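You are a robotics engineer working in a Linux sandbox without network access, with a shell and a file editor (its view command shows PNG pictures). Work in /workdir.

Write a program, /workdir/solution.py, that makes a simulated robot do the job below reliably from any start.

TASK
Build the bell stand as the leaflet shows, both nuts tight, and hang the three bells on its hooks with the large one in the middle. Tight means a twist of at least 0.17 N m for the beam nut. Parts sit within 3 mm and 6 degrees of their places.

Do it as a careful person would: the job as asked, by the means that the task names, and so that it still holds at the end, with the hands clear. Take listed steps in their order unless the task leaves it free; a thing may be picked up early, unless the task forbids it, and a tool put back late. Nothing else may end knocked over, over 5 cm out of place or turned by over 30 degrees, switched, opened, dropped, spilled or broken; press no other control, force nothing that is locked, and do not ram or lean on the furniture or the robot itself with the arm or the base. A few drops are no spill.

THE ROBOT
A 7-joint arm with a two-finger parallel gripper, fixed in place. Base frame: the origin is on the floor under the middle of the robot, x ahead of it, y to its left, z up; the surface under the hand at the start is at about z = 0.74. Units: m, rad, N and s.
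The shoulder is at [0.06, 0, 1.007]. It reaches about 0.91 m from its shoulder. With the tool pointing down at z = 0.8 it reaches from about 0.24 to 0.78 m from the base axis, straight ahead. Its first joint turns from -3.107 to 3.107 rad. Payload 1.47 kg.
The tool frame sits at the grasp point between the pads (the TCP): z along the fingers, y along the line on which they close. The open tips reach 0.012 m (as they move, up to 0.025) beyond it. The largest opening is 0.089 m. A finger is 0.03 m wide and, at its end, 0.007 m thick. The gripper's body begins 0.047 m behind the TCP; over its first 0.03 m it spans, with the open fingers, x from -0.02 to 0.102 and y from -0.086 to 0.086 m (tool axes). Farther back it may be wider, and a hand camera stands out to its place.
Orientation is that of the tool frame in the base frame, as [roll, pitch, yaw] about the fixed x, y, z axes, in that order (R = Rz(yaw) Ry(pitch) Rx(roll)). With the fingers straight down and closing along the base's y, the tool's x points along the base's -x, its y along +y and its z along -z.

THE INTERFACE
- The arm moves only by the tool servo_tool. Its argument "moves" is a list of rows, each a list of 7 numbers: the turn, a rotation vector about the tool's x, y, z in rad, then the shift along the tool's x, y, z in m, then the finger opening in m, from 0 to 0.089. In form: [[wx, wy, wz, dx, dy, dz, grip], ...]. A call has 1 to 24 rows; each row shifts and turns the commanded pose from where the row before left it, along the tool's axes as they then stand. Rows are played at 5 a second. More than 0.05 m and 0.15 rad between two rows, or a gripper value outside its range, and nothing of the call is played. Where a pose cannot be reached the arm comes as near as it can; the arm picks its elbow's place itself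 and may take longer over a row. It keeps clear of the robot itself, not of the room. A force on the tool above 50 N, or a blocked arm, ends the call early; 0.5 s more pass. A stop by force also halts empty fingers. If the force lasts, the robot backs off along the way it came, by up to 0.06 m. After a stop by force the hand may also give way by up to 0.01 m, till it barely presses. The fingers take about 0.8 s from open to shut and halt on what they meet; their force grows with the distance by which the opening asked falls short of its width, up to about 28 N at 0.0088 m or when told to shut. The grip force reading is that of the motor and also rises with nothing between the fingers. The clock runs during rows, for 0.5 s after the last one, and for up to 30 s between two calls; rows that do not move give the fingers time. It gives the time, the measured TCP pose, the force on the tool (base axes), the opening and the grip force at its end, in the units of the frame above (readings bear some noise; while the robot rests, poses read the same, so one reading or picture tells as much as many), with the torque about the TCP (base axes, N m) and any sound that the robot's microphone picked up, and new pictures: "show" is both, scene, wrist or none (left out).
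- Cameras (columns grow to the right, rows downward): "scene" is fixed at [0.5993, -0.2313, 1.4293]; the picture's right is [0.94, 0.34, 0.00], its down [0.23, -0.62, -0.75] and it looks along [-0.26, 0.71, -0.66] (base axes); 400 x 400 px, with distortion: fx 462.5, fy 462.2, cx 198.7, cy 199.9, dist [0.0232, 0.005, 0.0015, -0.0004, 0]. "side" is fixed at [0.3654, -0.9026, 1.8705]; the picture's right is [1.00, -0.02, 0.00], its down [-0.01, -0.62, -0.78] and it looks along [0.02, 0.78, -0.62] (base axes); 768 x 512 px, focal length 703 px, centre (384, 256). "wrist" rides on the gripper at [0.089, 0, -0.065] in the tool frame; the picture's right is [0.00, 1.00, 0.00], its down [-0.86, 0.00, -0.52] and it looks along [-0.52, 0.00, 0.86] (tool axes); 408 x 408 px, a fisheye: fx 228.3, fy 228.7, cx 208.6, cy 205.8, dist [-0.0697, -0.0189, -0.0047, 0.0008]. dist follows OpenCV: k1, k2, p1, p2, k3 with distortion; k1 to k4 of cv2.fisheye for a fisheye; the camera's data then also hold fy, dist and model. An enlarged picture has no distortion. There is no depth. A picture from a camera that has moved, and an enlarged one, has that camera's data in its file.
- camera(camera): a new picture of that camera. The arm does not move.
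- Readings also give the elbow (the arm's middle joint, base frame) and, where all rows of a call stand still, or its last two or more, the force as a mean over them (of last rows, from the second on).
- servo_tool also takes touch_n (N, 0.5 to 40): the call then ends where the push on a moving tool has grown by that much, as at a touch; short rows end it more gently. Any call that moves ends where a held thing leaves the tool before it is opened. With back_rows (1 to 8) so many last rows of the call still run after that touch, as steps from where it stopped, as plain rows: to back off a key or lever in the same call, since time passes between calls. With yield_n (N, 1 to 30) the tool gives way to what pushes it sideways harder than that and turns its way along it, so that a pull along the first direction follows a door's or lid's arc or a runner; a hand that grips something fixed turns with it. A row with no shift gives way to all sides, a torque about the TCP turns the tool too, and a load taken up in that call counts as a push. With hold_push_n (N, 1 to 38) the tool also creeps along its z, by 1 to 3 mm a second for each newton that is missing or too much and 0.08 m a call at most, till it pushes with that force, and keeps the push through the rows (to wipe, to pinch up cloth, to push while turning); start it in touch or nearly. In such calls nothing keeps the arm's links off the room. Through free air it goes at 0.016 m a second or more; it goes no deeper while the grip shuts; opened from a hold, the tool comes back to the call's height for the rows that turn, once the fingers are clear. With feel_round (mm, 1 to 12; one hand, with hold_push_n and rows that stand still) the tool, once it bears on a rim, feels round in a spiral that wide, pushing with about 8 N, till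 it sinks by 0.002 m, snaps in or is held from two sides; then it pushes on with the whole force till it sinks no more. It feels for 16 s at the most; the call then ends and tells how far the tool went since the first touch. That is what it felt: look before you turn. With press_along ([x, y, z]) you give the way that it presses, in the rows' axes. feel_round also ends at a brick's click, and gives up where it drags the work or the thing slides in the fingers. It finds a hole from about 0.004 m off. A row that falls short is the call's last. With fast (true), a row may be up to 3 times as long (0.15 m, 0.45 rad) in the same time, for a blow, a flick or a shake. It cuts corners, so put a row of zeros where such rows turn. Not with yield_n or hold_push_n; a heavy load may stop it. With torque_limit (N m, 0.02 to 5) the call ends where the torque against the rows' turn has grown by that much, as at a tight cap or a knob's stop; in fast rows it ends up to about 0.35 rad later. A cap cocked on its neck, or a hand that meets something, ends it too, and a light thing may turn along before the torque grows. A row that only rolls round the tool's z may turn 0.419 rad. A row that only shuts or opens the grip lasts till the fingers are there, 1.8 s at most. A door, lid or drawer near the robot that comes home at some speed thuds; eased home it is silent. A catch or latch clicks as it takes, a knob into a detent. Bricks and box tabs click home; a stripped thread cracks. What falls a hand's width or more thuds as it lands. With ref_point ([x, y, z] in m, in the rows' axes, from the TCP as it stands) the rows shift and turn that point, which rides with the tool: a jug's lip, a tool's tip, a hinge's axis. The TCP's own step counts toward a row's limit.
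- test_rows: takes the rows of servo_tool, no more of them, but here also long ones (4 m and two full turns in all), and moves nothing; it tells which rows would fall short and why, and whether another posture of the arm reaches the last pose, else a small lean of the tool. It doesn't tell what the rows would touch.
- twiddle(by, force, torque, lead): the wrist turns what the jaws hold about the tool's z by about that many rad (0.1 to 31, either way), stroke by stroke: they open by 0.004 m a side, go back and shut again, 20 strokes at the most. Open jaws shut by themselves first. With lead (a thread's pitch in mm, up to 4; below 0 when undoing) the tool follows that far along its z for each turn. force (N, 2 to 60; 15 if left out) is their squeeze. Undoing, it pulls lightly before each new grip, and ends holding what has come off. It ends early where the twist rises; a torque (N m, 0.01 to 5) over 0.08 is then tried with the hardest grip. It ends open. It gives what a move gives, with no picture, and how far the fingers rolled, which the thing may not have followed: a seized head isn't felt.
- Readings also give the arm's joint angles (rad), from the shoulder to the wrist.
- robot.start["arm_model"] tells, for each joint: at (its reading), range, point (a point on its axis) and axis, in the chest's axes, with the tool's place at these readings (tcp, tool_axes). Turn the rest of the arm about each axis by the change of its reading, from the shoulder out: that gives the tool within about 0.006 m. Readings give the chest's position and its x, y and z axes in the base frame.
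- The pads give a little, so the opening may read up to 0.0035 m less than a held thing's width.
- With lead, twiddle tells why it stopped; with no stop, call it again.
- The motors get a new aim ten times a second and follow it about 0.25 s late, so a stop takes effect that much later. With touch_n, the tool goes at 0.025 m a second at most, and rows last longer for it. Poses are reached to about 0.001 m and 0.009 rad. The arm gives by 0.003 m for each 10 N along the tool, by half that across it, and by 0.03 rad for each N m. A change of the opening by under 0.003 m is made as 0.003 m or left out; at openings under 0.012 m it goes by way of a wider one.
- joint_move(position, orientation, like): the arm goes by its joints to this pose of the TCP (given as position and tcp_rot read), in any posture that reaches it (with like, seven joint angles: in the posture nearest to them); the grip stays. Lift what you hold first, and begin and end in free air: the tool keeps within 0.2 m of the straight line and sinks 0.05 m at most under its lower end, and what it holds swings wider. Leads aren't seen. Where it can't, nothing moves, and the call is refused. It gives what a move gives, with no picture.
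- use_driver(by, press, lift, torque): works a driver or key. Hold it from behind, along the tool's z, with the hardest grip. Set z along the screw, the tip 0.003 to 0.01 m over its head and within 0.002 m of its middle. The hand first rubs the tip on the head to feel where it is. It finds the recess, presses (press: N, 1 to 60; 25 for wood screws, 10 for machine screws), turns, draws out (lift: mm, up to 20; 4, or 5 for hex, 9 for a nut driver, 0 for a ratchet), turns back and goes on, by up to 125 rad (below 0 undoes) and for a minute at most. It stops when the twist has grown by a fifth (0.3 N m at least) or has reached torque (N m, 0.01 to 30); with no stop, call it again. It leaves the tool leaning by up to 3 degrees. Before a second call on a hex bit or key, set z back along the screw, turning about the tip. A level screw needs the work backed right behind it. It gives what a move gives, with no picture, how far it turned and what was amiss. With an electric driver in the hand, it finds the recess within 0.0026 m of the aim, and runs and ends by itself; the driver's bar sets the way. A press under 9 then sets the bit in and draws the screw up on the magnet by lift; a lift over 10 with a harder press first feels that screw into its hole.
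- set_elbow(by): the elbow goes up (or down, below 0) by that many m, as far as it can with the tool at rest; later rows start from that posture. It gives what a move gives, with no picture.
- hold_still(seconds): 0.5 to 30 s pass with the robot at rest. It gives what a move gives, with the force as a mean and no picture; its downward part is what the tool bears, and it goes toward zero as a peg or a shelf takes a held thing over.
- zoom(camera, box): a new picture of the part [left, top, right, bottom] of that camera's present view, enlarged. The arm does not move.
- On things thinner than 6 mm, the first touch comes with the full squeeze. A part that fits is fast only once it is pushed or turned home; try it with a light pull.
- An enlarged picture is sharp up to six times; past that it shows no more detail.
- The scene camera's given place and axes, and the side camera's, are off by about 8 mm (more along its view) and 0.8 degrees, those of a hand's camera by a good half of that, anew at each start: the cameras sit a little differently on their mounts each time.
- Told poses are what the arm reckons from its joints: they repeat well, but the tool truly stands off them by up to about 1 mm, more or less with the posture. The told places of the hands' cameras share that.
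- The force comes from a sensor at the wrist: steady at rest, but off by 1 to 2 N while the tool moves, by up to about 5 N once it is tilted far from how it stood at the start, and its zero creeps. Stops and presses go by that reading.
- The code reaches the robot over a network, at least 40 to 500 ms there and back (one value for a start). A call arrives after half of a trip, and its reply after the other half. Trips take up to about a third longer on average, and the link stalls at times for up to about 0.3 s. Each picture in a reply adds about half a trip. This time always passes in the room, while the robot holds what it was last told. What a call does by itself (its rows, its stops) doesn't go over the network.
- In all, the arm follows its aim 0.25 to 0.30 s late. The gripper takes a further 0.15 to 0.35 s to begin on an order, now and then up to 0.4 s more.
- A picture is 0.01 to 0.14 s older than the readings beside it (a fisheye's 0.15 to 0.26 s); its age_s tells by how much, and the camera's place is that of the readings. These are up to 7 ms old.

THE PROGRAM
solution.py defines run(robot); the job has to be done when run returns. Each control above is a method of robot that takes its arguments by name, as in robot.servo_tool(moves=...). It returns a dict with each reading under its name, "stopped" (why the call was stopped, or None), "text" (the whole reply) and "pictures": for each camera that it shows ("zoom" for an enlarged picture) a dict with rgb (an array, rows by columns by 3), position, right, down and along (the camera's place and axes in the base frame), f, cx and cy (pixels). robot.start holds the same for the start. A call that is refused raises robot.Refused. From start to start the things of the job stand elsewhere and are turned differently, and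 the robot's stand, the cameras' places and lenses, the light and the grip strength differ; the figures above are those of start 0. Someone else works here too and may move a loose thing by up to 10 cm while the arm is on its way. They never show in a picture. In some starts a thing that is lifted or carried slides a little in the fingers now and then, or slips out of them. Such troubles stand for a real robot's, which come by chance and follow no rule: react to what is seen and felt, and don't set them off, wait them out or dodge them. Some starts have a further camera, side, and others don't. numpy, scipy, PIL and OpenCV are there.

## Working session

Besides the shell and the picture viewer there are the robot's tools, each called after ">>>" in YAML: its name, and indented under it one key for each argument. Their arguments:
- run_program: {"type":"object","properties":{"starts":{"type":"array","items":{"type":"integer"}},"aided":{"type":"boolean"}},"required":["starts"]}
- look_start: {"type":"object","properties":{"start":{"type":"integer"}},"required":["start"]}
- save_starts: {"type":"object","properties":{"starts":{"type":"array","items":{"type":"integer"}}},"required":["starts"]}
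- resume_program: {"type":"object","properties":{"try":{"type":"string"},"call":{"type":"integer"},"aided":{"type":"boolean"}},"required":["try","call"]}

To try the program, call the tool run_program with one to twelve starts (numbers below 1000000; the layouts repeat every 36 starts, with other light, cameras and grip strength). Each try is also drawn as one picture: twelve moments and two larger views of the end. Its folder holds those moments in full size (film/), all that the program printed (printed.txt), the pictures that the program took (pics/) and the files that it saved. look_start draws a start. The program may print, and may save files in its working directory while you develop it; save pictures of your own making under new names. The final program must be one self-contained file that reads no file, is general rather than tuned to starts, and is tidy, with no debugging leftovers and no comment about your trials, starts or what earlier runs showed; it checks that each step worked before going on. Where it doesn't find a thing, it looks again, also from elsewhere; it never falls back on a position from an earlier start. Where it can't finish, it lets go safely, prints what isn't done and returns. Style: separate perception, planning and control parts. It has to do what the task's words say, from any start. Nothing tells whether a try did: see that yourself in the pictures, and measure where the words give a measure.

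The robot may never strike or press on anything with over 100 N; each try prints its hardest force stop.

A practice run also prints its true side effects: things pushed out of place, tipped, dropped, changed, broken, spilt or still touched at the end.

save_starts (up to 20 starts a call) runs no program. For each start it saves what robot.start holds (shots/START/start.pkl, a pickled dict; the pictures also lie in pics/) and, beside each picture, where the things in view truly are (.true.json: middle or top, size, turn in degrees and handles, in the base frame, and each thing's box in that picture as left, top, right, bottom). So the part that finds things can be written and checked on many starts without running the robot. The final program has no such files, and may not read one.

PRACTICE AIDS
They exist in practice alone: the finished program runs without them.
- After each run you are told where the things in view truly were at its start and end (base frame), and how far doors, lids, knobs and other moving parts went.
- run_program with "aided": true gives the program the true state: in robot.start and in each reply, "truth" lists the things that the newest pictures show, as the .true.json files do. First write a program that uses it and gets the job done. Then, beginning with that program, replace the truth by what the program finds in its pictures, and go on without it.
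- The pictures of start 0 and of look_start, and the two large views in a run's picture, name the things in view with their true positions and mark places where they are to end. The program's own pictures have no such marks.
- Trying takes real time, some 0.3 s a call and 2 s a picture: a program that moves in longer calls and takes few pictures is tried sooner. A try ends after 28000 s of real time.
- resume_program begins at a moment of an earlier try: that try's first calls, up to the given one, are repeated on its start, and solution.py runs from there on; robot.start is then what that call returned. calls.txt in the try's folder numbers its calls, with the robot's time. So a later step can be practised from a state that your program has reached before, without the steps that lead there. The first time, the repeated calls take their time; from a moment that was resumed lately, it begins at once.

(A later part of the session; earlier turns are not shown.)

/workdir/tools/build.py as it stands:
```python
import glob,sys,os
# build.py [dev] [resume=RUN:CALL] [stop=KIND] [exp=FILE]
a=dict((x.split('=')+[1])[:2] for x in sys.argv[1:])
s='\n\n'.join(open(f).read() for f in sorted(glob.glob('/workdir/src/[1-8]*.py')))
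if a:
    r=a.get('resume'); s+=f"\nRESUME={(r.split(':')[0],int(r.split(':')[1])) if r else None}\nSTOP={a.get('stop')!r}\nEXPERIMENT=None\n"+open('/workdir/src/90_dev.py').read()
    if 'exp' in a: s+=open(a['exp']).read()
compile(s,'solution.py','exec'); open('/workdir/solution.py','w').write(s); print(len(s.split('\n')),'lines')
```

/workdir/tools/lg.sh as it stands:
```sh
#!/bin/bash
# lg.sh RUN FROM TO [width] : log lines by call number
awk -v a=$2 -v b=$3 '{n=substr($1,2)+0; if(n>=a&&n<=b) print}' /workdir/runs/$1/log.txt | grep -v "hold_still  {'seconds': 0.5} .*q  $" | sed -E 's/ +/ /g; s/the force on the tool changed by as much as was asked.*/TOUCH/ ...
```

```bash
cd /workdir; tools/lg.sh 046_start70 251 720 210 | grep -E "PLAN|NUDGE|ONWARD|LOW|raise|held|left the|EXAMINE|servo_tool.*w 0.0[23]|BAD" | cut -c1-200 | head -130
```

```text
[252 0s] PLAN none 0.006 0.2s
[252 0s] NUDGE None 3.2s
[252 0s] PLAN nut [0.275 0.822 0.752] drag 27 lean 64 -> [0.11 0.638 0.753] lean 64 cost 17.8 1.7s
[253 442s] servo_tool 3 [0.3581,0.4601,0.9845] F [0.64,-0.26,-0.73] T [0.05,0.07,0.0] w 0.0328 0.1 q 
[259 450s] servo_tool 2 [0.2232,0.7845,0.7857] F [-0.4,-0.2,-1.2] T [0.09,-0.19,-0.01] w 0.0328 0.0 q 
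[260 452s] servo_tool 10 {'touch_n': 4.0} [0.258,0.8064,0.7664] F [-0.4,-0.1,-1.0] T [0.06,-0.17,-0.02] w 0.0328 0.1 q 
[261 455s] servo_tool 3 [0.2579,0.8064,0.7664] F [-0.39,-0.08,-0.97] T [0.07,-0.18,-0.02] w 0.0273 27.7 q 
[262 460s] servo_tool 24 {'touch_n': 10.0} [0.1801,0.7243,0.7671] F [-0.2,-0.2,-1.9] T [0.03,-0.17,0.0] w 0.0273 27.9 q 
[263 466s] servo_tool 23 {'touch_n': 10.0} [0.1036,0.6428,0.7673] F [-0.1,-0.3,-1.5] T [0.0,-0.2,0.01] w 0.0273 28.3 q [1.65,1.16,0.33,1.13,-1.34,1.59,2.34] 
[264 467s] servo_tool 1 {'touch_n': 3.0} [0.1024,0.643,0.7662] F [0.2,-0.3,-1.3] T [0.01,-0.28,0.02] w 0.0273 27.9 q [1.65,1.16,0.33,1.13,-1.34,1.59,2.34] 
[265 469s] servo_tool 3 [0.1024,0.6428,0.7652] F [-0.03,-0.41,-1.38] T [0.01,-0.25,0.02] w 0.0324 0.1 q [1.65,1.17,0.33,1.13,-1.35,1.59,2.35] 
[266 472s] servo_tool 14 {'touch_n': 12.0} [0.0393,0.6404,0.7963] F [-0.2,-0.2,-1.7] T [0.0,-0.24,0.0] w 0.0324 0.1 q [1.76,1.18,0.35,1.02,-1.3,1.7,2.31] 
[268 474s] PLAN nut [0.125 0.647 0.752] 25 lean 0 -> [0.085 0.613 0.752] lean 0 cost 5.6 0.6s
[271 481s] servo_tool 3 [0.1196,0.6442,0.836] F [0.93,-0.16,-0.27] T [0.05,0.12,0.0] w 0.0382 0.0 q 
[276 486s] servo_tool 2 [0.1195,0.6435,0.8116] F [0.6,-0.3,-0.6] T [0.04,0.08,0.0] w 0.0382 0.1 q 
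[277 489s] servo_tool 10 {'touch_n': 4.0} [0.1193,0.6439,0.7654] F [0.9,-0.1,-0.5] T [0.0,0.12,0.0] w 0.0382 0.0 q 
[278 490s] servo_tool 3 [0.1194,0.644,0.7656] F [0.98,0.02,0.03] T [0.01,0.15,0.0] w 0.025 27.4 q 
[278 490s] STEP held ['second nut']
[279 492s] servo_tool 4 {'touch_n': 12.0} [0.1191,0.6438,0.7858] F [0.5,-0.2,-1.3] T [0.03,0.07,-0.01] w 0.025 28.4 q 
[281 494s] fit nut held [ 0.91 248. ] moved [ 0.4 -0.1 -0.1] [0.1 0.3 0.5] [0.1239,0.6467,0.7715] yaw 31.3 tilt 91.9 ERR [0.9,0.7,-0.5] true yaw 24.0 tilt 93
[281 494s] LOW [1,1,1,2] 0.2s
[282 497s] servo_tool 4 [0.094,0.6199,0.7895] F [0.7,-0.2,0.0] T [0.05,0.09,0.0] w 0.0 22.8 q stopped in row 4: the held thing left the tool; the commanded pose is now the measured one
[282 497s] raise the arm stopped: stopped in row 4: the held thing left the tool; the commanded pose is now the measured one
[284 499s] servo_tool 15 {'touch_n': 12.0} [0.0942,0.6203,0.7929] F [0.5,-0.1,-0.2] T [0.02,0.07,0.0] w 0.0 22.8 q stopped in row 1: the held thing left the tool; the commanded pose is now the measure
[299 525s] EXAMINE nut 0.13 4 0.91 [0.0972,0.6235,0.7521] yaw 31.6 tilt 89.6 ERR [1.2,0.5,0.1] true yaw -58.0 tilt 90 rel [202. 80. 12.] 5.0s
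[315 560s] EXAMINE nut 0.02 4 0.97 [0.0973,0.6235,0.7524] yaw 31.6 tilt 88.2 ERR [1.3,0.5,0.4] true yaw -58.0 tilt 90 rel [202. 80. 13.] 4.1s
[315 560s] PLAN nut [0.097 0.624 0.752] 25 lean -15 -> [0.097 0.62 0.741] lean 61 cost 6.9 0.2s
[316 567s] servo_tool 3 [0.1047,0.6363,0.9037] F [0.45,-0.49,-0.46] T [0.05,0.07,-0.01] w 0.0386 0.2 q 
[323 577s] servo_tool 2 [0.1139,0.6335,0.8135] F [0.4,-0.5,-0.3] T [0.06,0.05,-0.02] w 0.0386 0.2 q 
[324 580s] servo_tool 10 {'touch_n': 4.0} [0.1025,0.6271,0.7685] F [0.6,-0.5,-0.3] T [0.07,0.09,-0.03] w 0.0386 0.0 q 
[325 582s] servo_tool 3 [0.1028,0.6272,0.7688] F [0.61,-0.61,-0.24] T [0.06,0.11,-0.03] w 0.025 28.2 q 
[325 582s] STEP held ['second nut']
[326 584s] servo_tool 4 {'touch_n': 12.0} [0.1027,0.626,0.7879] F [0.6,-0.6,-1.4] T [0.07,0.09,-0.04] w 0.025 27.2 q 
[328 585s] fit nut held [ 0.9 300.7] [0.9,0.89,0.9,0.9,0.89,0.9,0.91,0.19,0.03,0.92,0.04,0.89,0.91,0.78,0.86] moved [ 0. -0. 0.7] [ 0.2 0.2 -0.3] [0.0964,0.6225,0.7712] yaw 31.9 tilt 88.8 ERR [0.4,-0.
[328 585s] LOW None 0.3s
[334 593s] fit nut held [ 0.91 294.3 ] moved [-0.2 0.1 -0. ] [ 0. -1.7 -0.2] [0.0974,0.6236,0.7772] yaw 84.7 tilt 13.6 ERR [0.4,1.6,-0.8] true yaw -71.0 tilt 13
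[334 593s] ONWARD [0.094 0.623 0.741] cost 6.3 0.1s
[334 593s] LOW None 0.2s
[341 606s] fit nut held [ 0.87 299.7 ] [0.87,0.87,0.88,0.89,0.87,0.89,0.9,0.88,0.9,0.91,0.9,0.88,0.87,0.87,0.84] moved [-0.7 -0. -0.3] [ 0.2 1.3 -0.3] [0.0953,0.6237,0.7772] yaw -5.0 tilt 10.9 ERR [1.
[342 608s] servo_tool 1 [0.0831,0.6235,0.7844] F [-0.2,-0.4,-2.2] T [0.01,-0.21,0.03] w 0.025 28.0 q [1.59,1.09,0.46,1.24,-1.37,1.65,2.39] 
[343 610s] servo_tool 4 {'touch_n': 3.0} [0.0835,0.6234,0.7686] F [-0.4,-0.6,-1.3] T [0.02,-0.22,0.05] w 0.025 28.4 q [1.6,1.12,0.45,1.22,-1.37,1.64,2.4] 
[344 612s] servo_tool 3 [0.0836,0.6234,0.7686] F [-0.25,-0.51,-1.36] T [0.02,-0.21,0.05] w 0.0386 0.1 q [1.6,1.12,0.45,1.22,-1.37,1.64,2.4] 
[345 616s] servo_tool 14 {'touch_n': 12.0} [0.0214,0.6214,0.8015] F [-0.5,-0.6,-1.4] T [0.02,-0.21,0.05] w 0.0386 0.1 q [1.71,1.13,0.47,1.1,-1.32,1.75,2.37] 
[347 617s] PLAN nut [0.093 0.624 0.757] 25 lean 0 -> second nut lean 0 cost 2.0 0.1s
[355 627s] servo_tool 2 [0.0923,0.624,0.8129] F [0.5,-0.5,-0.1] T [0.08,0.06,0.01] w 0.0386 0.0 q 
[356 630s] servo_tool 10 {'touch_n': 4.0} [0.0926,0.6236,0.7664] F [0.5,-0.3,-0.3] T [0.05,0.06,0.0] w 0.0386 0.0 q 
[357 632s] servo_tool 3 [0.0925,0.6237,0.7668] F [0.53,-0.56,-0.08] T [0.09,0.07,0.01] w 0.025 28.0 q 
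[357 632s] STEP held ['second nut']
[358 634s] servo_tool 4 {'touch_n': 12.0} [0.0925,0.6234,0.7872] F [0.3,-0.7,-1.3] T [0.11,0.02,0.0] w 0.025 28.2 q 
[360 635s] fit nut held [ 0.96 210.7 ] moved [ 0.7 -0. 0.2] [-0.2 -0.4 -0. ] [0.0924,0.6232,0.7762] yaw -4.8 tilt 0.5 ERR [0.4,0.2,0.2] true yaw -161.0 tilt 0
[360 635s] LOW [8,8,8,8,1,1,1,1,1,1,1,5,8,11,15,16,17,17,17,17] 0.2s
[361 639s] servo_tool 12 [0.0879,0.631,0.7784] F [0.5,-0.5,-1.1] T [0.07,0.06,0.0] w 0.025 27.9 q 
[362 641s] servo_tool 7 [0.1377,0.6402,0.8135] F [0.1,-0.3,-1.1] T [0.05,0.0,0.0] w 0.025 27.8 q [1.23,0.78,0.3,1.39,-0.26,1.0,1.02] 
[363 644s] servo_tool 10 [0.2015,0.6115,0.9351] F [0.1,-0.3,-1.1] T [0.05,0.0,0.0] w 0.025 27.7 q [1.12,0.59,0.32,1.34,-0.19,1.23,0.88] 
[364 645s] servo_tool 2 [0.2287,0.5989,0.9348] F [0.4,-0.4,-0.9] T [0.07,0.04,0.01] w 0.025 27.3 q [1.07,0.57,0.32,1.38,-0.18,1.22,0.83] 
[369 647s] fit base BAD [ 0.45 355.4 ] [0.45,0.46,0.46] moved [ 0. -0.3 -0.5] [0. 0. 0.] [0.2936,0.5299,0.8121] yaw 133.0 tilt 0.1 ERR [0.6,-0.1,-0.9] true yaw -47.0 tilt 0
[370 647s] fit nut held [ 0.95 204.4 ] moved [-0.1 0.1 0.3] [-0.1 1.5 -0.1] [0.2279,0.599,0.9238] yaw 42.9 tilt 1.4 ERR [0.9,0.0,-0.2] true yaw -115.0 tilt 2
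[370 647s] ONWARD [0.103 0.599 0.74 ] cost 2.6 0.1s
[370 647s] LOW [17,17,16,12,11,8,5,1,1,1,1,1,1,2] 0.2s
[371 653s] servo_tool 9 [0.1507,0.6499,0.852] F [0.6,-0.8,-0.6] T [0.12,0.06,0.01] w 0.025 27.7 q [1.23,0.78,0.31,1.28,-0.24,1.12,0.99] 
[372 656s] servo_tool 8 [0.1109,0.6122,0.7796] F [0.4,-0.4,-1.0] T [0.06,0.06,0.0] w 0.025 27.9 q [1.23,0.74,0.31,1.57,-0.25,0.88,1.06] 
[373 657s] servo_tool 2 [0.1033,0.5987,0.7872] F [0.5,-0.3,-1.1] T [0.04,0.08,0.01] w 0.025 28.2 q [1.23,0.69,0.32,1.64,-0.24,0.86,1.07] 
[376 658s] fit nut held [ 0.97 201.4 ] moved [-0.1 -0.1 0.1] [0.1 0.3 0. ] [0.1024,0.599,0.7765] yaw 42.9 tilt 0.4 ERR [0.4,-0.0,0.5] true yaw -115.0 tilt 0
[377 660s] servo_tool 1 [0.1031,0.5994,0.7826] F [0.3,-0.6,-0.8] T [0.09,0.03,0.0] w 0.025 28.2 q [1.23,0.7,0.32,1.64,-0.24,0.86,1.07] 
[378 662s] servo_tool 4 {'touch_n': 3.0} [0.1032,0.5994,0.7672] F [0.2,-0.4,0.1] T [0.07,0.02,0.01] w 0.025 28.3 q [1.23,0.72,0.31,1.64,-0.25,0.83,1.08] stopped in row 4: TOUCH
[379 664s] servo_tool 3 [0.1032,0.5994,0.7672] F [0.2,-0.52,0.08] T [0.08,0.03,0.01] w 0.0386 0.0 q [1.23,0.72,0.31,1.64,-0.25,0.83,1.08] 
[380 668s] servo_tool 14 {'touch_n': 12.0} [0.105,0.5999,0.8374] F [0.3,-0.6,-0.3] T [0.09,0.03,0.0] w 0.0386 0.0 q [1.21,0.61,0.34,1.61,-0.21,0.97,1.05] 
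[398 698s] EXAMINE base 0.13 4 0.67 [0.2936,0.5303,0.8125] yaw 133.1 tilt 0.0 ERR [0.6,0.3,-0.5] true yaw -47.0 tilt 0 rel [ 0. 1. 92.] 9.1s
[412 731s] EXAMINE base 0.02 4 0.74 [0.2935,0.5303,0.8125] yaw 132.8 tilt 0.0 ERR [0.5,0.3,-0.5] true yaw -47.0 tilt 0 rel [ 0. 1. 92.] 6.5s
[412 731s] PLAN nut [0.102 0.6 0.757] 25 lean 0 -> second nut lean 0 cost 1.7 0.1s
[413 740s] servo_tool 3 [0.1592,0.5298,1.0538] F [-0.06,-0.71,-0.74] T [0.07,-0.08,0.06] w 0.0394 0.1 q 
[420 748s] servo_tool 2 [0.1025,0.5993,0.8121] F [0.0,-0.6,-0.2] T [0.09,-0.01,0.01] w 0.0394 0.1 q 
[421 750s] servo_tool 10 {'touch_n': 4.0} [0.1023,0.5997,0.7669] F [-0.3,-0.5,-0.3] T [0.07,-0.06,0.01] w 0.0394 0.0 q 
[422 752s] servo_tool 3 [0.1024,0.5997,0.7668] F [-0.15,-0.64,-0.3] T [0.08,-0.05,0.01] w 0.025 27.8 q 
[422 752s] STEP held ['second nut']
[423 754s] servo_tool 4 {'touch_n': 12.0} [0.1023,0.5997,0.7866] F [0.1,-0.5,-1.1] T [0.08,0.0,0.0] w 0.025 28.2 q 
[425 756s] fit nut held [ 0.91 211. ] moved [ 0.8 -0.1 0.1] [-0. -0.1 -0.1] [0.1023,0.5995,0.7762] yaw 43.1 tilt 0.3 ERR [0.3,0.5,0.2] true yaw -115.0 tilt 0
[425 756s] LOW [9,9,8,8,8,1,1,1,1,1,1,1,1,1,1,10,11,12,15,16,17,17,17,17] 0.2s
[426 760s] servo_tool 12 [0.0875,0.618,0.7787] F [0.1,-0.6,-1.3] T [0.09,-0.01,0.01] w 0.025 28.1 q 
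[427 762s] servo_tool 6 [0.1004,0.6381,0.7787] F [-0.2,-1.0,-0.7] T [0.14,-0.04,0.01] w 0.025 28.1 q [1.27,0.83,0.32,1.43,-0.3,0.94,0.9] 
[428 765s] servo_tool 11 [0.157,0.627,0.8909] F [0.0,-0.6,-0.2] T [0.08,-0.01,0.01] w 0.0 20.7 q [1.13,0.66,0.41,1.38,-0.27,1.15,0.53] stopped in row 11: the held thing left the tool; the commanded po
[428 765s] raise the arm stopped: stopped in row 11: the held thing left the tool; the commanded pose is now the measured one
[446 796s] EXAMINE nut 0.13 4 0.87 [0.136,0.6673,0.7522] yaw 118.1 tilt 89.2 ERR [1.0,1.3,0.2] true yaw 28.0 tilt 90 rel [207. 22. 13.] 4.5s
[461 826s] EXAMINE nut 0.02 4 0.95 [0.136,0.6672,0.7521] yaw 118.1 tilt 90.0 ERR [1.0,1.2,0.1] true yaw 28.0 tilt 90 rel [207. 22. 13.] 3.5s
[461 826s] PLAN nut [0.136 0.667 0.752] 25 lean 15 -> [0.125 0.633 0.752] lean 13 cost 7.6 0.8s
[462 833s] servo_tool 3 [0.1523,0.6388,0.9054] F [-0.09,-0.92,0.12] T [0.12,-0.04,-0.01] w 0.0394 0.0 q 
[470 844s] servo_tool 2 [0.143,0.6547,0.8135] F [-0.1,-0.9,0.3] T [0.12,-0.05,-0.01] w 0.0394 0.0 q 
[471 847s] servo_tool 10 {'touch_n': 4.0} [0.1371,0.6646,0.7688] F [-0.1,-0.9,0.1] T [0.13,-0.04,0.0] w 0.0394 0.1 q 
[472 849s] servo_tool 3 [0.1372,0.6644,0.7688] F [0.0,-1.06,0.24] T [0.15,-0.03,0.0] w 0.025 28.1 q 
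[472 849s] STEP held ['second nut']
[473 850s] servo_tool 4 {'touch_n': 12.0} [0.1371,0.6643,0.7879] F [0.0,-0.9,-0.8] T [0.13,-0.02,-0.01] w 0.025 28.4 q 
[475 852s] fit nut held [ 0.95 196. ] moved [-0. 0. 0.3] [ 0. 1. -0.3] [0.1353,0.6666,0.7708] yaw 118.4 tilt 88.9 ERR [0.3,0.6,-1.2] true yaw 28.0 tilt 90
[475 852s] LOW [1,1,1,1,1,1,2] 0.2s
[476 855s] servo_tool 6 [0.1078,0.6515,0.7796] F [0.0,-0.9,-0.6] T [0.13,-0.02,-0.01] w 0.025 28.3 q 
[477 856s] servo_tool 1 [0.1122,0.6412,0.7887] F [-0.1,-0.5,-0.3] T [0.08,-0.03,-0.01] w 0.025 27.3 q 
[481 857s] fit nut held [ 0.96 196. ] moved [ 0. 0. -0.1] [ 0. -0.7 -0.1] [0.111,0.6417,0.7713] yaw 148.2 tilt 92.5 ERR [-0.0,0.7,-0.7] true yaw 63.0 tilt 93
[482 860s] servo_tool 1 [0.1129,0.6411,0.7837] F [0.0,-0.8,-0.5] T [0.11,-0.03,-0.01] w 0.025 27.8 q 
[483 862s] servo_tool 4 {'touch_n': 3.0} [0.1131,0.6414,0.7688] F [0.0,-0.7,0.3] T [0.14,-0.02,-0.01] w 0.025 28.3 q stopped in row 4: TOUCH
[484 864s] servo_tool 3 [0.1131,0.6414,0.7688] F [-0.01,-0.95,0.16] T [0.14,-0.03,-0.01] w 0.0386 0.0 q 
[485 867s] servo_tool 14 {'touch_n': 12.0} [0.1266,0.6324,0.8375] F [0.2,-0.9,0.1] T [0.14,0.01,-0.01] w 0.0386 0.0 q 
[487 869s] PLAN nut [0.111 0.642 0.752] 25 lean -15 -> [0.108 0.641 0.741] lean 65 cost 5.8 0.2s
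[493 876s] servo_tool 2 [0.0979,0.65,0.8137] F [-0.1,-0.7,0.0] T [0.09,-0.02,0.02] w 0.0386 0.1 q 
[494 878s] servo_tool 10 {'touch_n': 4.0} [0.1068,0.6451,0.7696] F [0.0,-0.4,-0.1] T [0.05,-0.01,0.02] w 0.0386 0.1 q 
[495 881s] servo_tool 3 [0.1068,0.6451,0.7698] F [0.17,-0.63,0.09] T [0.06,0.0,0.02] w 0.025 28.5 q 
[495 881s] STEP held ['second nut']
[496 882s] servo_tool 4 {'touch_n': 12.0} [0.1064,0.6448,0.7895] F [0.0,-0.7,-1.1] T [0.08,-0.02,0.01] w 0.025 28.1 q 
[498 884s] fit nut held [ 0.78 242.2 ] [0.78,0.8,0.81,0.79,0.81,0.81,0.8,0.04,0.05,0.8,0.06,0.75,0.81,0.66,0.11] moved [-0.6 -0.1 1.3] [0. 0.2 0.2] [0.112,0.6412,0.7715] yaw 147.7 tilt 90.6 ERR [1.0,0
[498 884s] LOW [1,1,1,2,2,2,2,2,2,2,2,2,2,2,2,2,2,2,2,2,1,1,1,1,1,1,2] 0.2s
[499 887s] servo_tool 6 [0.1031,0.6453,0.7859] F [-0.2,-1.1,-1.3] T [0.1,-0.06,0.05] w 0.025 27.6 q 
[502 892s] servo_tool 6 [0.1,0.6445,0.7847] F [-0.3,-0.5,-1.2] T [0.03,-0.09,0.04] w 0.025 28.0 q 
[505 896s] servo_tool 6 [0.0976,0.6416,0.7864] F [-0.5,-0.3,-1.5] T [0.02,-0.15,0.01] w 0.025 27.9 q 
[507 900s] servo_tool 6 [0.0967,0.6364,0.7818] F [-0.8,-0.2,-1.3] T [0.01,-0.14,-0.03] w 0.025 28.2 q [1.54,0.86,0.34,1.63,-1.55,1.26,2.15] 
[508 901s] servo_tool 3 [0.0966,0.6344,0.7877] F [-0.6,-0.3,-1.2] T [0.02,-0.11,-0.01] w 0.025 28.2 q [1.55,0.82,0.31,1.72,-1.65,1.23,2.42] 
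[511 902s] fit nut held [ 0.9 301.9] moved [ 0.7 -0. 0.3] [-0. 3.7 -0.1] [0.1097,0.6414,0.7781] yaw 30.2 tilt 8.6 ERR [0.7,0.4,1.1] true yaw -123.0 tilt 12
[512 905s] servo_tool 1 [0.0982,0.6354,0.7838] F [-0.8,-0.1,-1.2] T [0.01,-0.14,-0.05] w 0.025 28.1 q [1.52,0.81,0.33,1.72,-1.62,1.17,2.39] 
[513 907s] servo_tool 4 {'touch_n': 3.0} [0.0979,0.6363,0.7697] F [-0.9,0.0,0.2] T [0.02,-0.13,-0.03] w 0.025 27.1 q [1.52,0.84,0.32,1.7,-1.64,1.17,2.41] stopped in row 4: TOUCH
[514 909s] servo_tool 3 [0.0976,0.6353,0.7696] F [-0.9,-0.08,-0.22] T [0.0,-0.12,-0.06] w 0.0386 0.0 q [1.52,0.84,0.32,1.7,-1.64,1.17,2.41] 
[515 913s] servo_tool 15 {'touch_n': 12.0} [0.0434,0.6061,0.8041] F [-0.5,-0.2,-0.3] T [0.02,-0.11,-0.01] w 0.0386 0.1 q [1.58,0.74,0.39,1.79,-1.54,1.26,2.41] 
[517 914s] PLAN nut [0.105 0.639 0.757] 25 lean 0 -> second nut lean 0 cost 1.9 0.1s
[524 924s] servo_tool 2 [0.1051,0.6387,0.8121] F [0.2,-0.2,0.4] T [0.02,0.01,0.0] w 0.0386 0.1 q 
[525 927s] servo_tool 10 {'touch_n': 4.0} [0.1055,0.6388,0.7666] F [0.0,-0.1,0.1] T [0.02,-0.01,0.01] w 0.0386 0.1 q 
[526 929s] servo_tool 3 [0.1054,0.6388,0.7668] F [-0.01,-0.43,0.21] T [0.02,-0.01,0.01] w 0.025 27.7 q 
[526 929s] STEP held ['second nut']
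[527 930s] servo_tool 4 {'touch_n': 12.0} [0.1043,0.6393,0.7861] F [0.1,-0.1,-0.8] T [0.01,0.0,0.0] w 0.025 28.1 q 
[529 932s] fit nut held [ 0.99 208.3 ] moved [ 0.2 -0.2 0.2] [ 0.4 -0.3 0. ] [0.1039,0.6392,0.7754] yaw 30.0 tilt 0.6 ERR [0.9,0.2,-0.6] true yaw -124.0 tilt 0
[529 932s] LOW [9,9,9,8,8,8,1,1,1,1,1,1,1,1,1,1,1,1,1,1,1,1,1,1,1,1,1,1,1,6,7,8,16,16,17,17,17] 0.3s
[530 935s] servo_tool 9 [0.1046,0.6448,0.8472] F [0.0,0.1,-0.7] T [-0.01,-0.01,0.01] w 0.025 27.5 q 
[531 938s] servo_tool 9 [0.1042,0.6519,0.7792] F [0.1,-0.3,-0.5] T [0.04,-0.01,0.0] w 0.025 27.5 q [1.27,0.87,0.34,1.34,-0.32,0.97,1.0] 
[532 940s] servo_tool 6 [0.1049,0.6634,0.7789] F [0.1,-0.3,-0.5] T [0.03,0.0,0.01] w 0.025 28.3 q [1.22,0.95,0.44,1.25,-0.43,1.03,0.39] 
[533 942s] servo_tool 6 [0.1046,0.679,0.7784] F [-0.1,-0.4,-0.4] T [0.05,-0.03,0.0] w 0.025 28.6 q [1.19,1.03,0.54,1.13,-0.52,1.1,-0.24] 
```

View /workdir/runs/046_start70/film.png

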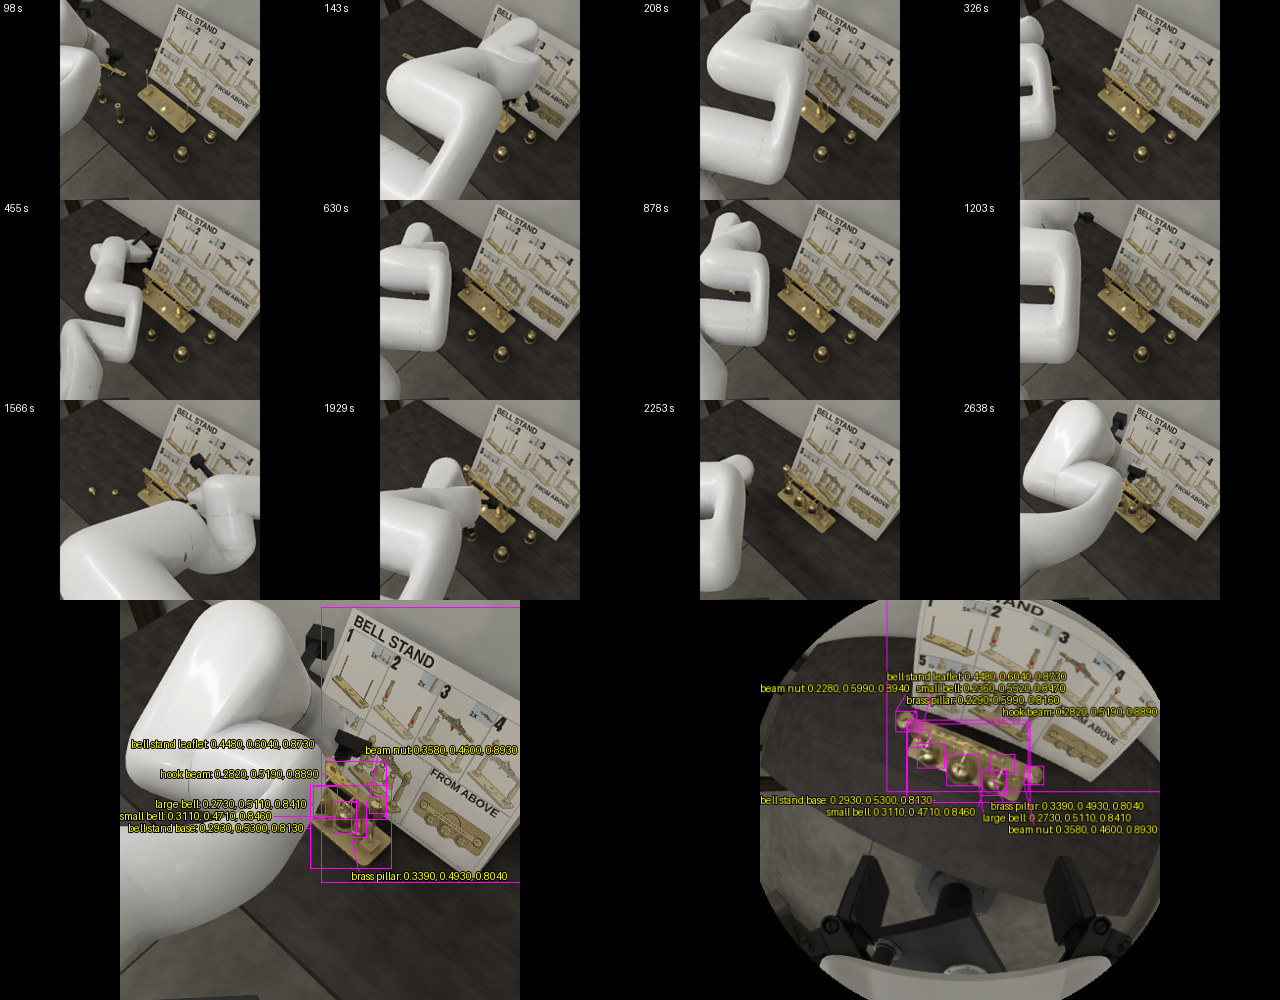

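```bash
cd /workdir; export OPENBLAS_NUM_THREADS=1; python3 tools/build.py dev; (nice -n 19 timeout 1500 python3 tools/hunt2.py '0[234][0-9]_start*' > tmp/hunt_new.txt 2>&1 &)
```

```text
2874 lines
```

>>> run_program:
  starts: [106,107,105]
  aided: true

```text
start 106: the program ran to its end; ended at 1306 s after 548 calls; force stops 0; side effects: none; picture: runs/047_start106/film.png
truly, at the start (base frame, m): bell stand base middle [0.293, 0.53, 0.813], turned -47.0 degrees; hook beam middle [0.038, 0.736, 0.762], turned -33.0 degrees; brass pillar middle [0.129, 0.484, 0.792], turned -54.0 degrees; brass pillar middle [0.057, 0.573, 0.792], turned -110.0 degrees; small bell middle [0.44, 0.399, 0.77], turned 145.0 degrees; large bell middle [0.335, 0.343, 0.775], turned -7.0 degrees; small bell middle [0.238, 0.418, 0.77], turned -83.0 degrees; beam nut middle [-0.01, 0.637, 0.752], turned -30.0 degrees; beam nut middle [0.273, 0.821, 0.752], turned 62.0 degrees
truly, at the end (base frame, m): bell stand base middle [0.293, 0.53, 0.813], turned -47.0 degrees; hook beam middle [0.282, 0.518, 0.89], turned -47.0 degrees; brass pillar middle [0.358, 0.461, 0.816], turned 154.0 degrees; brass pillar middle [0.228, 0.599, 0.816], turned -74.0 degrees; small bell middle [0.311, 0.47, 0.847], turned 133.0 degrees; large bell middle [0.274, 0.51, 0.842], turned -47.0 degrees; small bell middle [0.236, 0.551, 0.847], turned -47.0 degrees; beam nut middle [0.358, 0.46, 0.894], turned -38.0 degrees; beam nut middle [0.228, 0.599, 0.894], turned -112.0 degrees; bell stand leaflet middle [0.448, 0.604, 0.873], turned -45.0 degrees
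[160] stopped in row 5: the held thing left the to
[192] ex nut 0.97 [282, 148, 12] 93
nudge None
[373] stopped in row 6: the held thing left the to
[408] ex nut 0.89 [176, 11, 17] 0
The stand is built and the bells hang.

start 107: the program ran to its end; ended at 1075 s after 400 calls; force stops 0; side effects: none; picture: runs/047_start107/film.png
truly, at the start (base frame, m): bell stand base middle [0.321, 0.367, 0.813], turned -99.0 degrees; hook beam middle [0.283, 0.713, 0.762], turned -163.0 degrees; brass pillar middle [0.135, 0.441, 0.792], turned 8.0 degrees; brass pillar middle [0.123, 0.548, 0.792], turned 174.0 degrees; small bell middle [0.612, 0.201, 0.77], turned -113.0 degrees; large bell middle [0.472, 0.176, 0.775], turned -131.0 degrees; small bell middle [0.495, 0.284, 0.77], turned -40.0 degrees; beam nut middle [0.224, 0.569, 0.752], turned -128.0 degrees; beam nut middle [0.04, 0.587, 0.752], turned -73.0 degrees; bell stand leaflet middle [0.558, 0.484, 0.873], turned -44.0 degrees
truly, at the end (base frame, m): bell stand base middle [0.322, 0.367, 0.813], turned -100.0 degrees; hook beam middle [0.306, 0.369, 0.89], turned -100.0 degrees; brass pillar middle [0.305, 0.273, 0.816], turned 102.0 degrees; brass pillar middle [0.338, 0.46, 0.816], turned 164.0 degrees; small bell middle [0.285, 0.316, 0.847], turned -100.0 degrees; large bell middle [0.294, 0.371, 0.842], turned -100.0 degrees; small bell middle [0.303, 0.425, 0.847], turned 80.0 degrees; beam nut middle [0.305, 0.273, 0.894], turned 175.0 degrees; beam nut middle [0.338, 0.46, 0.894], turned -32.0 degrees; bell stand leaflet middle [0.558, 0.484, 0.873], turned -44.0 degrees
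The stand is built and the bells hang.

start 105: the program ran to its end; ended at 1089 s after 467 calls; force stops 0; side effects: none; picture: runs/047_start105/film.png
truly, at the start (base frame, m): bell stand base middle [0.432, 0.294, 0.813], turned -44.0 degrees; hook beam middle [0.259, 0.523, 0.762], turned -42.0 degrees; brass pillar middle [0.334, 0.591, 0.792], turned -6.0 degrees; brass pillar middle [0.168, 0.375, 0.792], turned -119.0 degrees; small bell middle [0.542, 0.134, 0.77], turned 143.0 degrees; large bell middle [0.346, 0.16, 0.775], turned 81.0 degrees; small bell middle [0.533, 0.001, 0.77], turned 103.0 degrees; beam nut middle [0.317, 0.273, 0.752], turned 25.0 degrees; beam nut middle [0.174, 0.458, 0.752], turned 87.0 degrees
truly, at the end (base frame, m): bell stand base middle [0.431, 0.293, 0.813], turned -45.0 degrees; hook beam middle [0.419, 0.281, 0.89], turned -45.0 degrees; brass pillar middle [0.499, 0.226, 0.816], turned -49.0 degrees; brass pillar middle [0.363, 0.359, 0.816], turned -179.0 degrees; small bell middle [0.451, 0.235, 0.847], turned 136.0 degrees; large bell middle [0.412, 0.273, 0.842], turned 135.0 degrees; small bell middle [0.372, 0.311, 0.847], turned 135.0 degrees; beam nut middle [0.499, 0.227, 0.894], turned 86.0 degrees; beam nut middle [0.364, 0.36, 0.894], turned 112.0 degrees; bell stand leaflet middle [0.614, 0.34, 0.873], turned -44.0 degrees
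[152] the fingers missed the nut.
The stand is built and the bells hang.
```

```bash
cd /workdir && cat tmp/hunt_new.txt | tail -60; grep -c WRONG tmp/hunt_new.txt; ps aux | grep hunt | head
```

```text
026_start40 95 pillar 0.02 4 0.92 err 0.8 tip 0/0 rel [172.  87.  52.] 3.9s 
026_start40 206 nut 0.13 4 0.72 err 0.8 tip 91/93 rel [423.  64.  12.] 4.8s 
026_start40 220 nut 0.02 4 0.97 err 0.8 tip 91/93 rel [423.  64.  12.] 4.4s 
026_start41 383 small bell 0.13 4 0.90 err 1.5 tip 0/0 rel [-97. 144.  30.] 16.0s 
026_start41 397 small bell 0.02 4 0.97 err 1.4 tip 0/0 rel [-97. 144.  30.] 14.7s 
026_start43 268 nut 0.13 4 0.91 err 0.8 tip 124/123 rel [69. 94. 11.] 5.8s 
026_start43 282 nut 0.02 4 0.69 err 11.6 tip 48/123 rel [69. 94. 11.] 4.5s WRONG
026_start43 457 large bell 0.13 4 0.96 err 0.9 tip 0/0 rel [-9. 88. 35.] 19.7s 
026_start43 472 large bell 0.02 4 0.94 err 0.8 tip 0/0 rel [-9. 88. 35.] 14.4s 
026_start44 113 pillar 0.13 4 0.94 err 0.9 tip 0/0 rel [183.  44.  53.] 6.7s 
026_start44 127 pillar 0.02 4 0.93 err 0.9 tip 0/0 rel [183.  44.  53.] 4.2s 
026_start44 335 nut 0.13 4 0.82 err 1.0 tip 89/90 rel [-1. 87. 13.] 6.1s 
026_start44 349 nut 0.02 4 0.97 err 1.1 tip 90/90 rel [-1. 87. 13.] 4.8s 
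026_start45 267 nut 0.13 4 0.89 err 1.3 tip 0/0 rel [ 48. 108.  17.] 6.2s 
026_start45 280 nut 0.02 4 0.91 err 1.2 tip 0/0 rel [ 48. 108.  17.] 3.9s 
026_start45 354 large bell 0.13 4 0.87 err 1.1 tip 0/0 rel [-13. -89.  35.] 18.1s 
026_start45 367 large bell 0.02 4 0.96 err 1.2 tip 0/0 rel [-13. -89.  35.] 17.3s 
027_start25 140 beam 0.13 4 0.98 err 0.8 tip 0/0 rel [ 106. -183.   22.] 11.6s 
027_start25 153 beam 0.02 4 0.99 err 0.8 tip 0/0 rel [ 106. -183.   22.] 6.0s 
027_start37 228 nut 0.13 4 0.81 err 0.9 tip 91/93 rel [-4. 86. 12.] 5.4s 
027_start37 243 nut 0.02 4 0.97 err 0.6 tip 91/93 rel [-4. 86. 12.] 4.6s 
027_start48 118 pillar 0.13 4 0.97 err 1.2 tip 0/0 rel [-95.   1.  77.] 6.1s 
027_start48 133 pillar 0.02 4 0.92 err 1.1 tip 0/0 rel [-95.   1.  77.] 4.2s 
027_start50 244 nut 0.13 4 0.83 err 0.7 tip 92/93 rel [179. 102.  12.] 5.7s 
027_start50 259 nut 0.02 4 0.99 err 0.6 tip 93/93 rel [179. 102.  12.] 4.8s 
027_start51 165 small bell 0.13 4 0.93 err 1.1 tip 0/0 rel [  9. 135.  31.] 16.4s 
027_start51 178 small bell 0.02 4 0.94 err 0.9 tip 0/0 rel [  9. 135.  31.] 11.5s 
027_start52 350 large bell 0.13 4 0.89 err 1.2 tip 0/0 rel [-342.  150.   36.] 16.4s 
027_start52 364 large bell 0.02 4 0.96 err 1.2 tip 0/0 rel [-342.  150.   36.] 15.1s 
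027_start55 132 beam 0.13 4 0.98 err 1.2 tip 0/0 rel [354. -11.  22.] 10.6s 
027_start55 148 beam 0.02 4 0.99 err 1.2 tip 0/0 rel [354. -11.  22.] 5.2s 
027_start55 269 nut 0.13 4 0.81 err 0.7 tip 90/93 rel [249.  42.  13.] 5.6s 
027_start55 282 nut 0.02 4 0.95 err 0.9 tip 92/93 rel [249.  42.  13.] 4.7s 
027_start57 86 pillar 0.13 4 0.55 err 0.5 tip 93/92 rel [-81. 104.  12.] 7.0s 
027_start57 460 small bell 0.13 4 0.94 err 0.8 tip 0/0 rel [-157.  113.   30.] 14.7s 
027_start57 473 small bell 0.02 4 0.94 err 1.1 tip 0/0 rel [-157.  113.   30.] 14.1s 
029_start14 249 nut 0.13 4 0.79 err 0.8 tip 90/93 rel [339. 150.  13.] 4.8s 
029_start14 264 nut 0.02 4 0.98 err 0.9 tip 93/93 rel [339. 150.  13.] 4.7s 
029_start38 245 nut 0.13 4 0.83 err 1.4 tip 91/93 rel [240. -63.  13.] 4.5s 
029_start38 259 nut 0.02 4 0.98 err 1.3 tip 93/93 rel [240. -63.  13.] 4.0s 
029_start50 162 nut 0.13 4 0.79 err 0.3 tip 92/93 rel [179. 102.  12.] 4.9s 
029_start50 178 nut 0.02 4 0.98 err 0.3 tip 92/93 rel [179. 102.  12.] 3.7s 
029_start58 196 nut 0.13 4 0.87 err 1.3 tip 178/180 rel [ 60. 158.  16.] 5.2s 
029_start58 211 nut 0.02 4 0.94 err 1.3 tip 177/180 rel [ 60. 158.  16.] 3.5s 
029_start58 623 nut 0.13 4 0.89 err 1.7 tip 176/180 rel [ 64. 150.  16.] 4.7s 
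029_start58 639 nut 0.02 4 0.94 err 1.7 tip 179/180 rel [ 64. 150.  16.] 3.2s 
029_start59 253 nut 0.13 4 0.81 err 0.6 tip 89/91 rel [293. 173.  12.] 4.1s 
029_start59 268 nut 0.02 4 0.62 err 2.2 tip 123/91 rel [293. 173.  12.] 4.1s WRONG
029_start59 300 nut 0.13 4 0.94 err 0.8 tip 0/0 rel [287. 147.  17.] 4.1s 
029_start59 314 nut 0.02 4 0.90 err 0.7 tip 0/0 rel [287. 147.  17.] 2.8s 
029_start59 487 small bell 0.13 4 0.94 err 0.3 tip 0/0 rel [ 72. -85.  30.] 14.4s 
029_start59 500 small bell 0.02 4 0.96 err 0.5 tip 0/0 rel [ 72. -85.  30.] 12.4s 
029_start60 288 nut 0.13 4 0.93 err 0.4 tip 91/93 rel [207.   7.  12.] 4.6s 
029_start60 302 nut 0.02 4 0.65 err 2.6 tip 125/93 rel [207.   7.  12.] 4.0s WRONG
030_start73 187 nut 0.13 4 0.76 err 1.4 tip 89/90 rel [-61. 111.  13.] 4.2s 
030_start73 202 nut 0.02 4 0.98 err 1.5 tip 89/90 rel [-61. 111.  13.] 3.4s 
030_start74 86 pillar 0.13 4 0.94 err 0.9 tip 0/0 rel [234.  47.  53.] 5.5s 
030_start74 100 pillar 0.02 4 0.92 err 0.8 tip 0/0 rel [234.  47.  53.] 3.8s 
030_start74 475 small bell 0.13 4 0.89 err 1.0 tip 0/0 rel [ 5. 63. 30.] 17.5s 
030_start74 491 small bell 0.02 4 0.93 err 1.0 tip 0/0 rel [ 5. 63. 30.] 12.9s 
17
agent    15138  0.0  0.0   4320  2624 ?        S    18:33   0:00 grep hunt
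```

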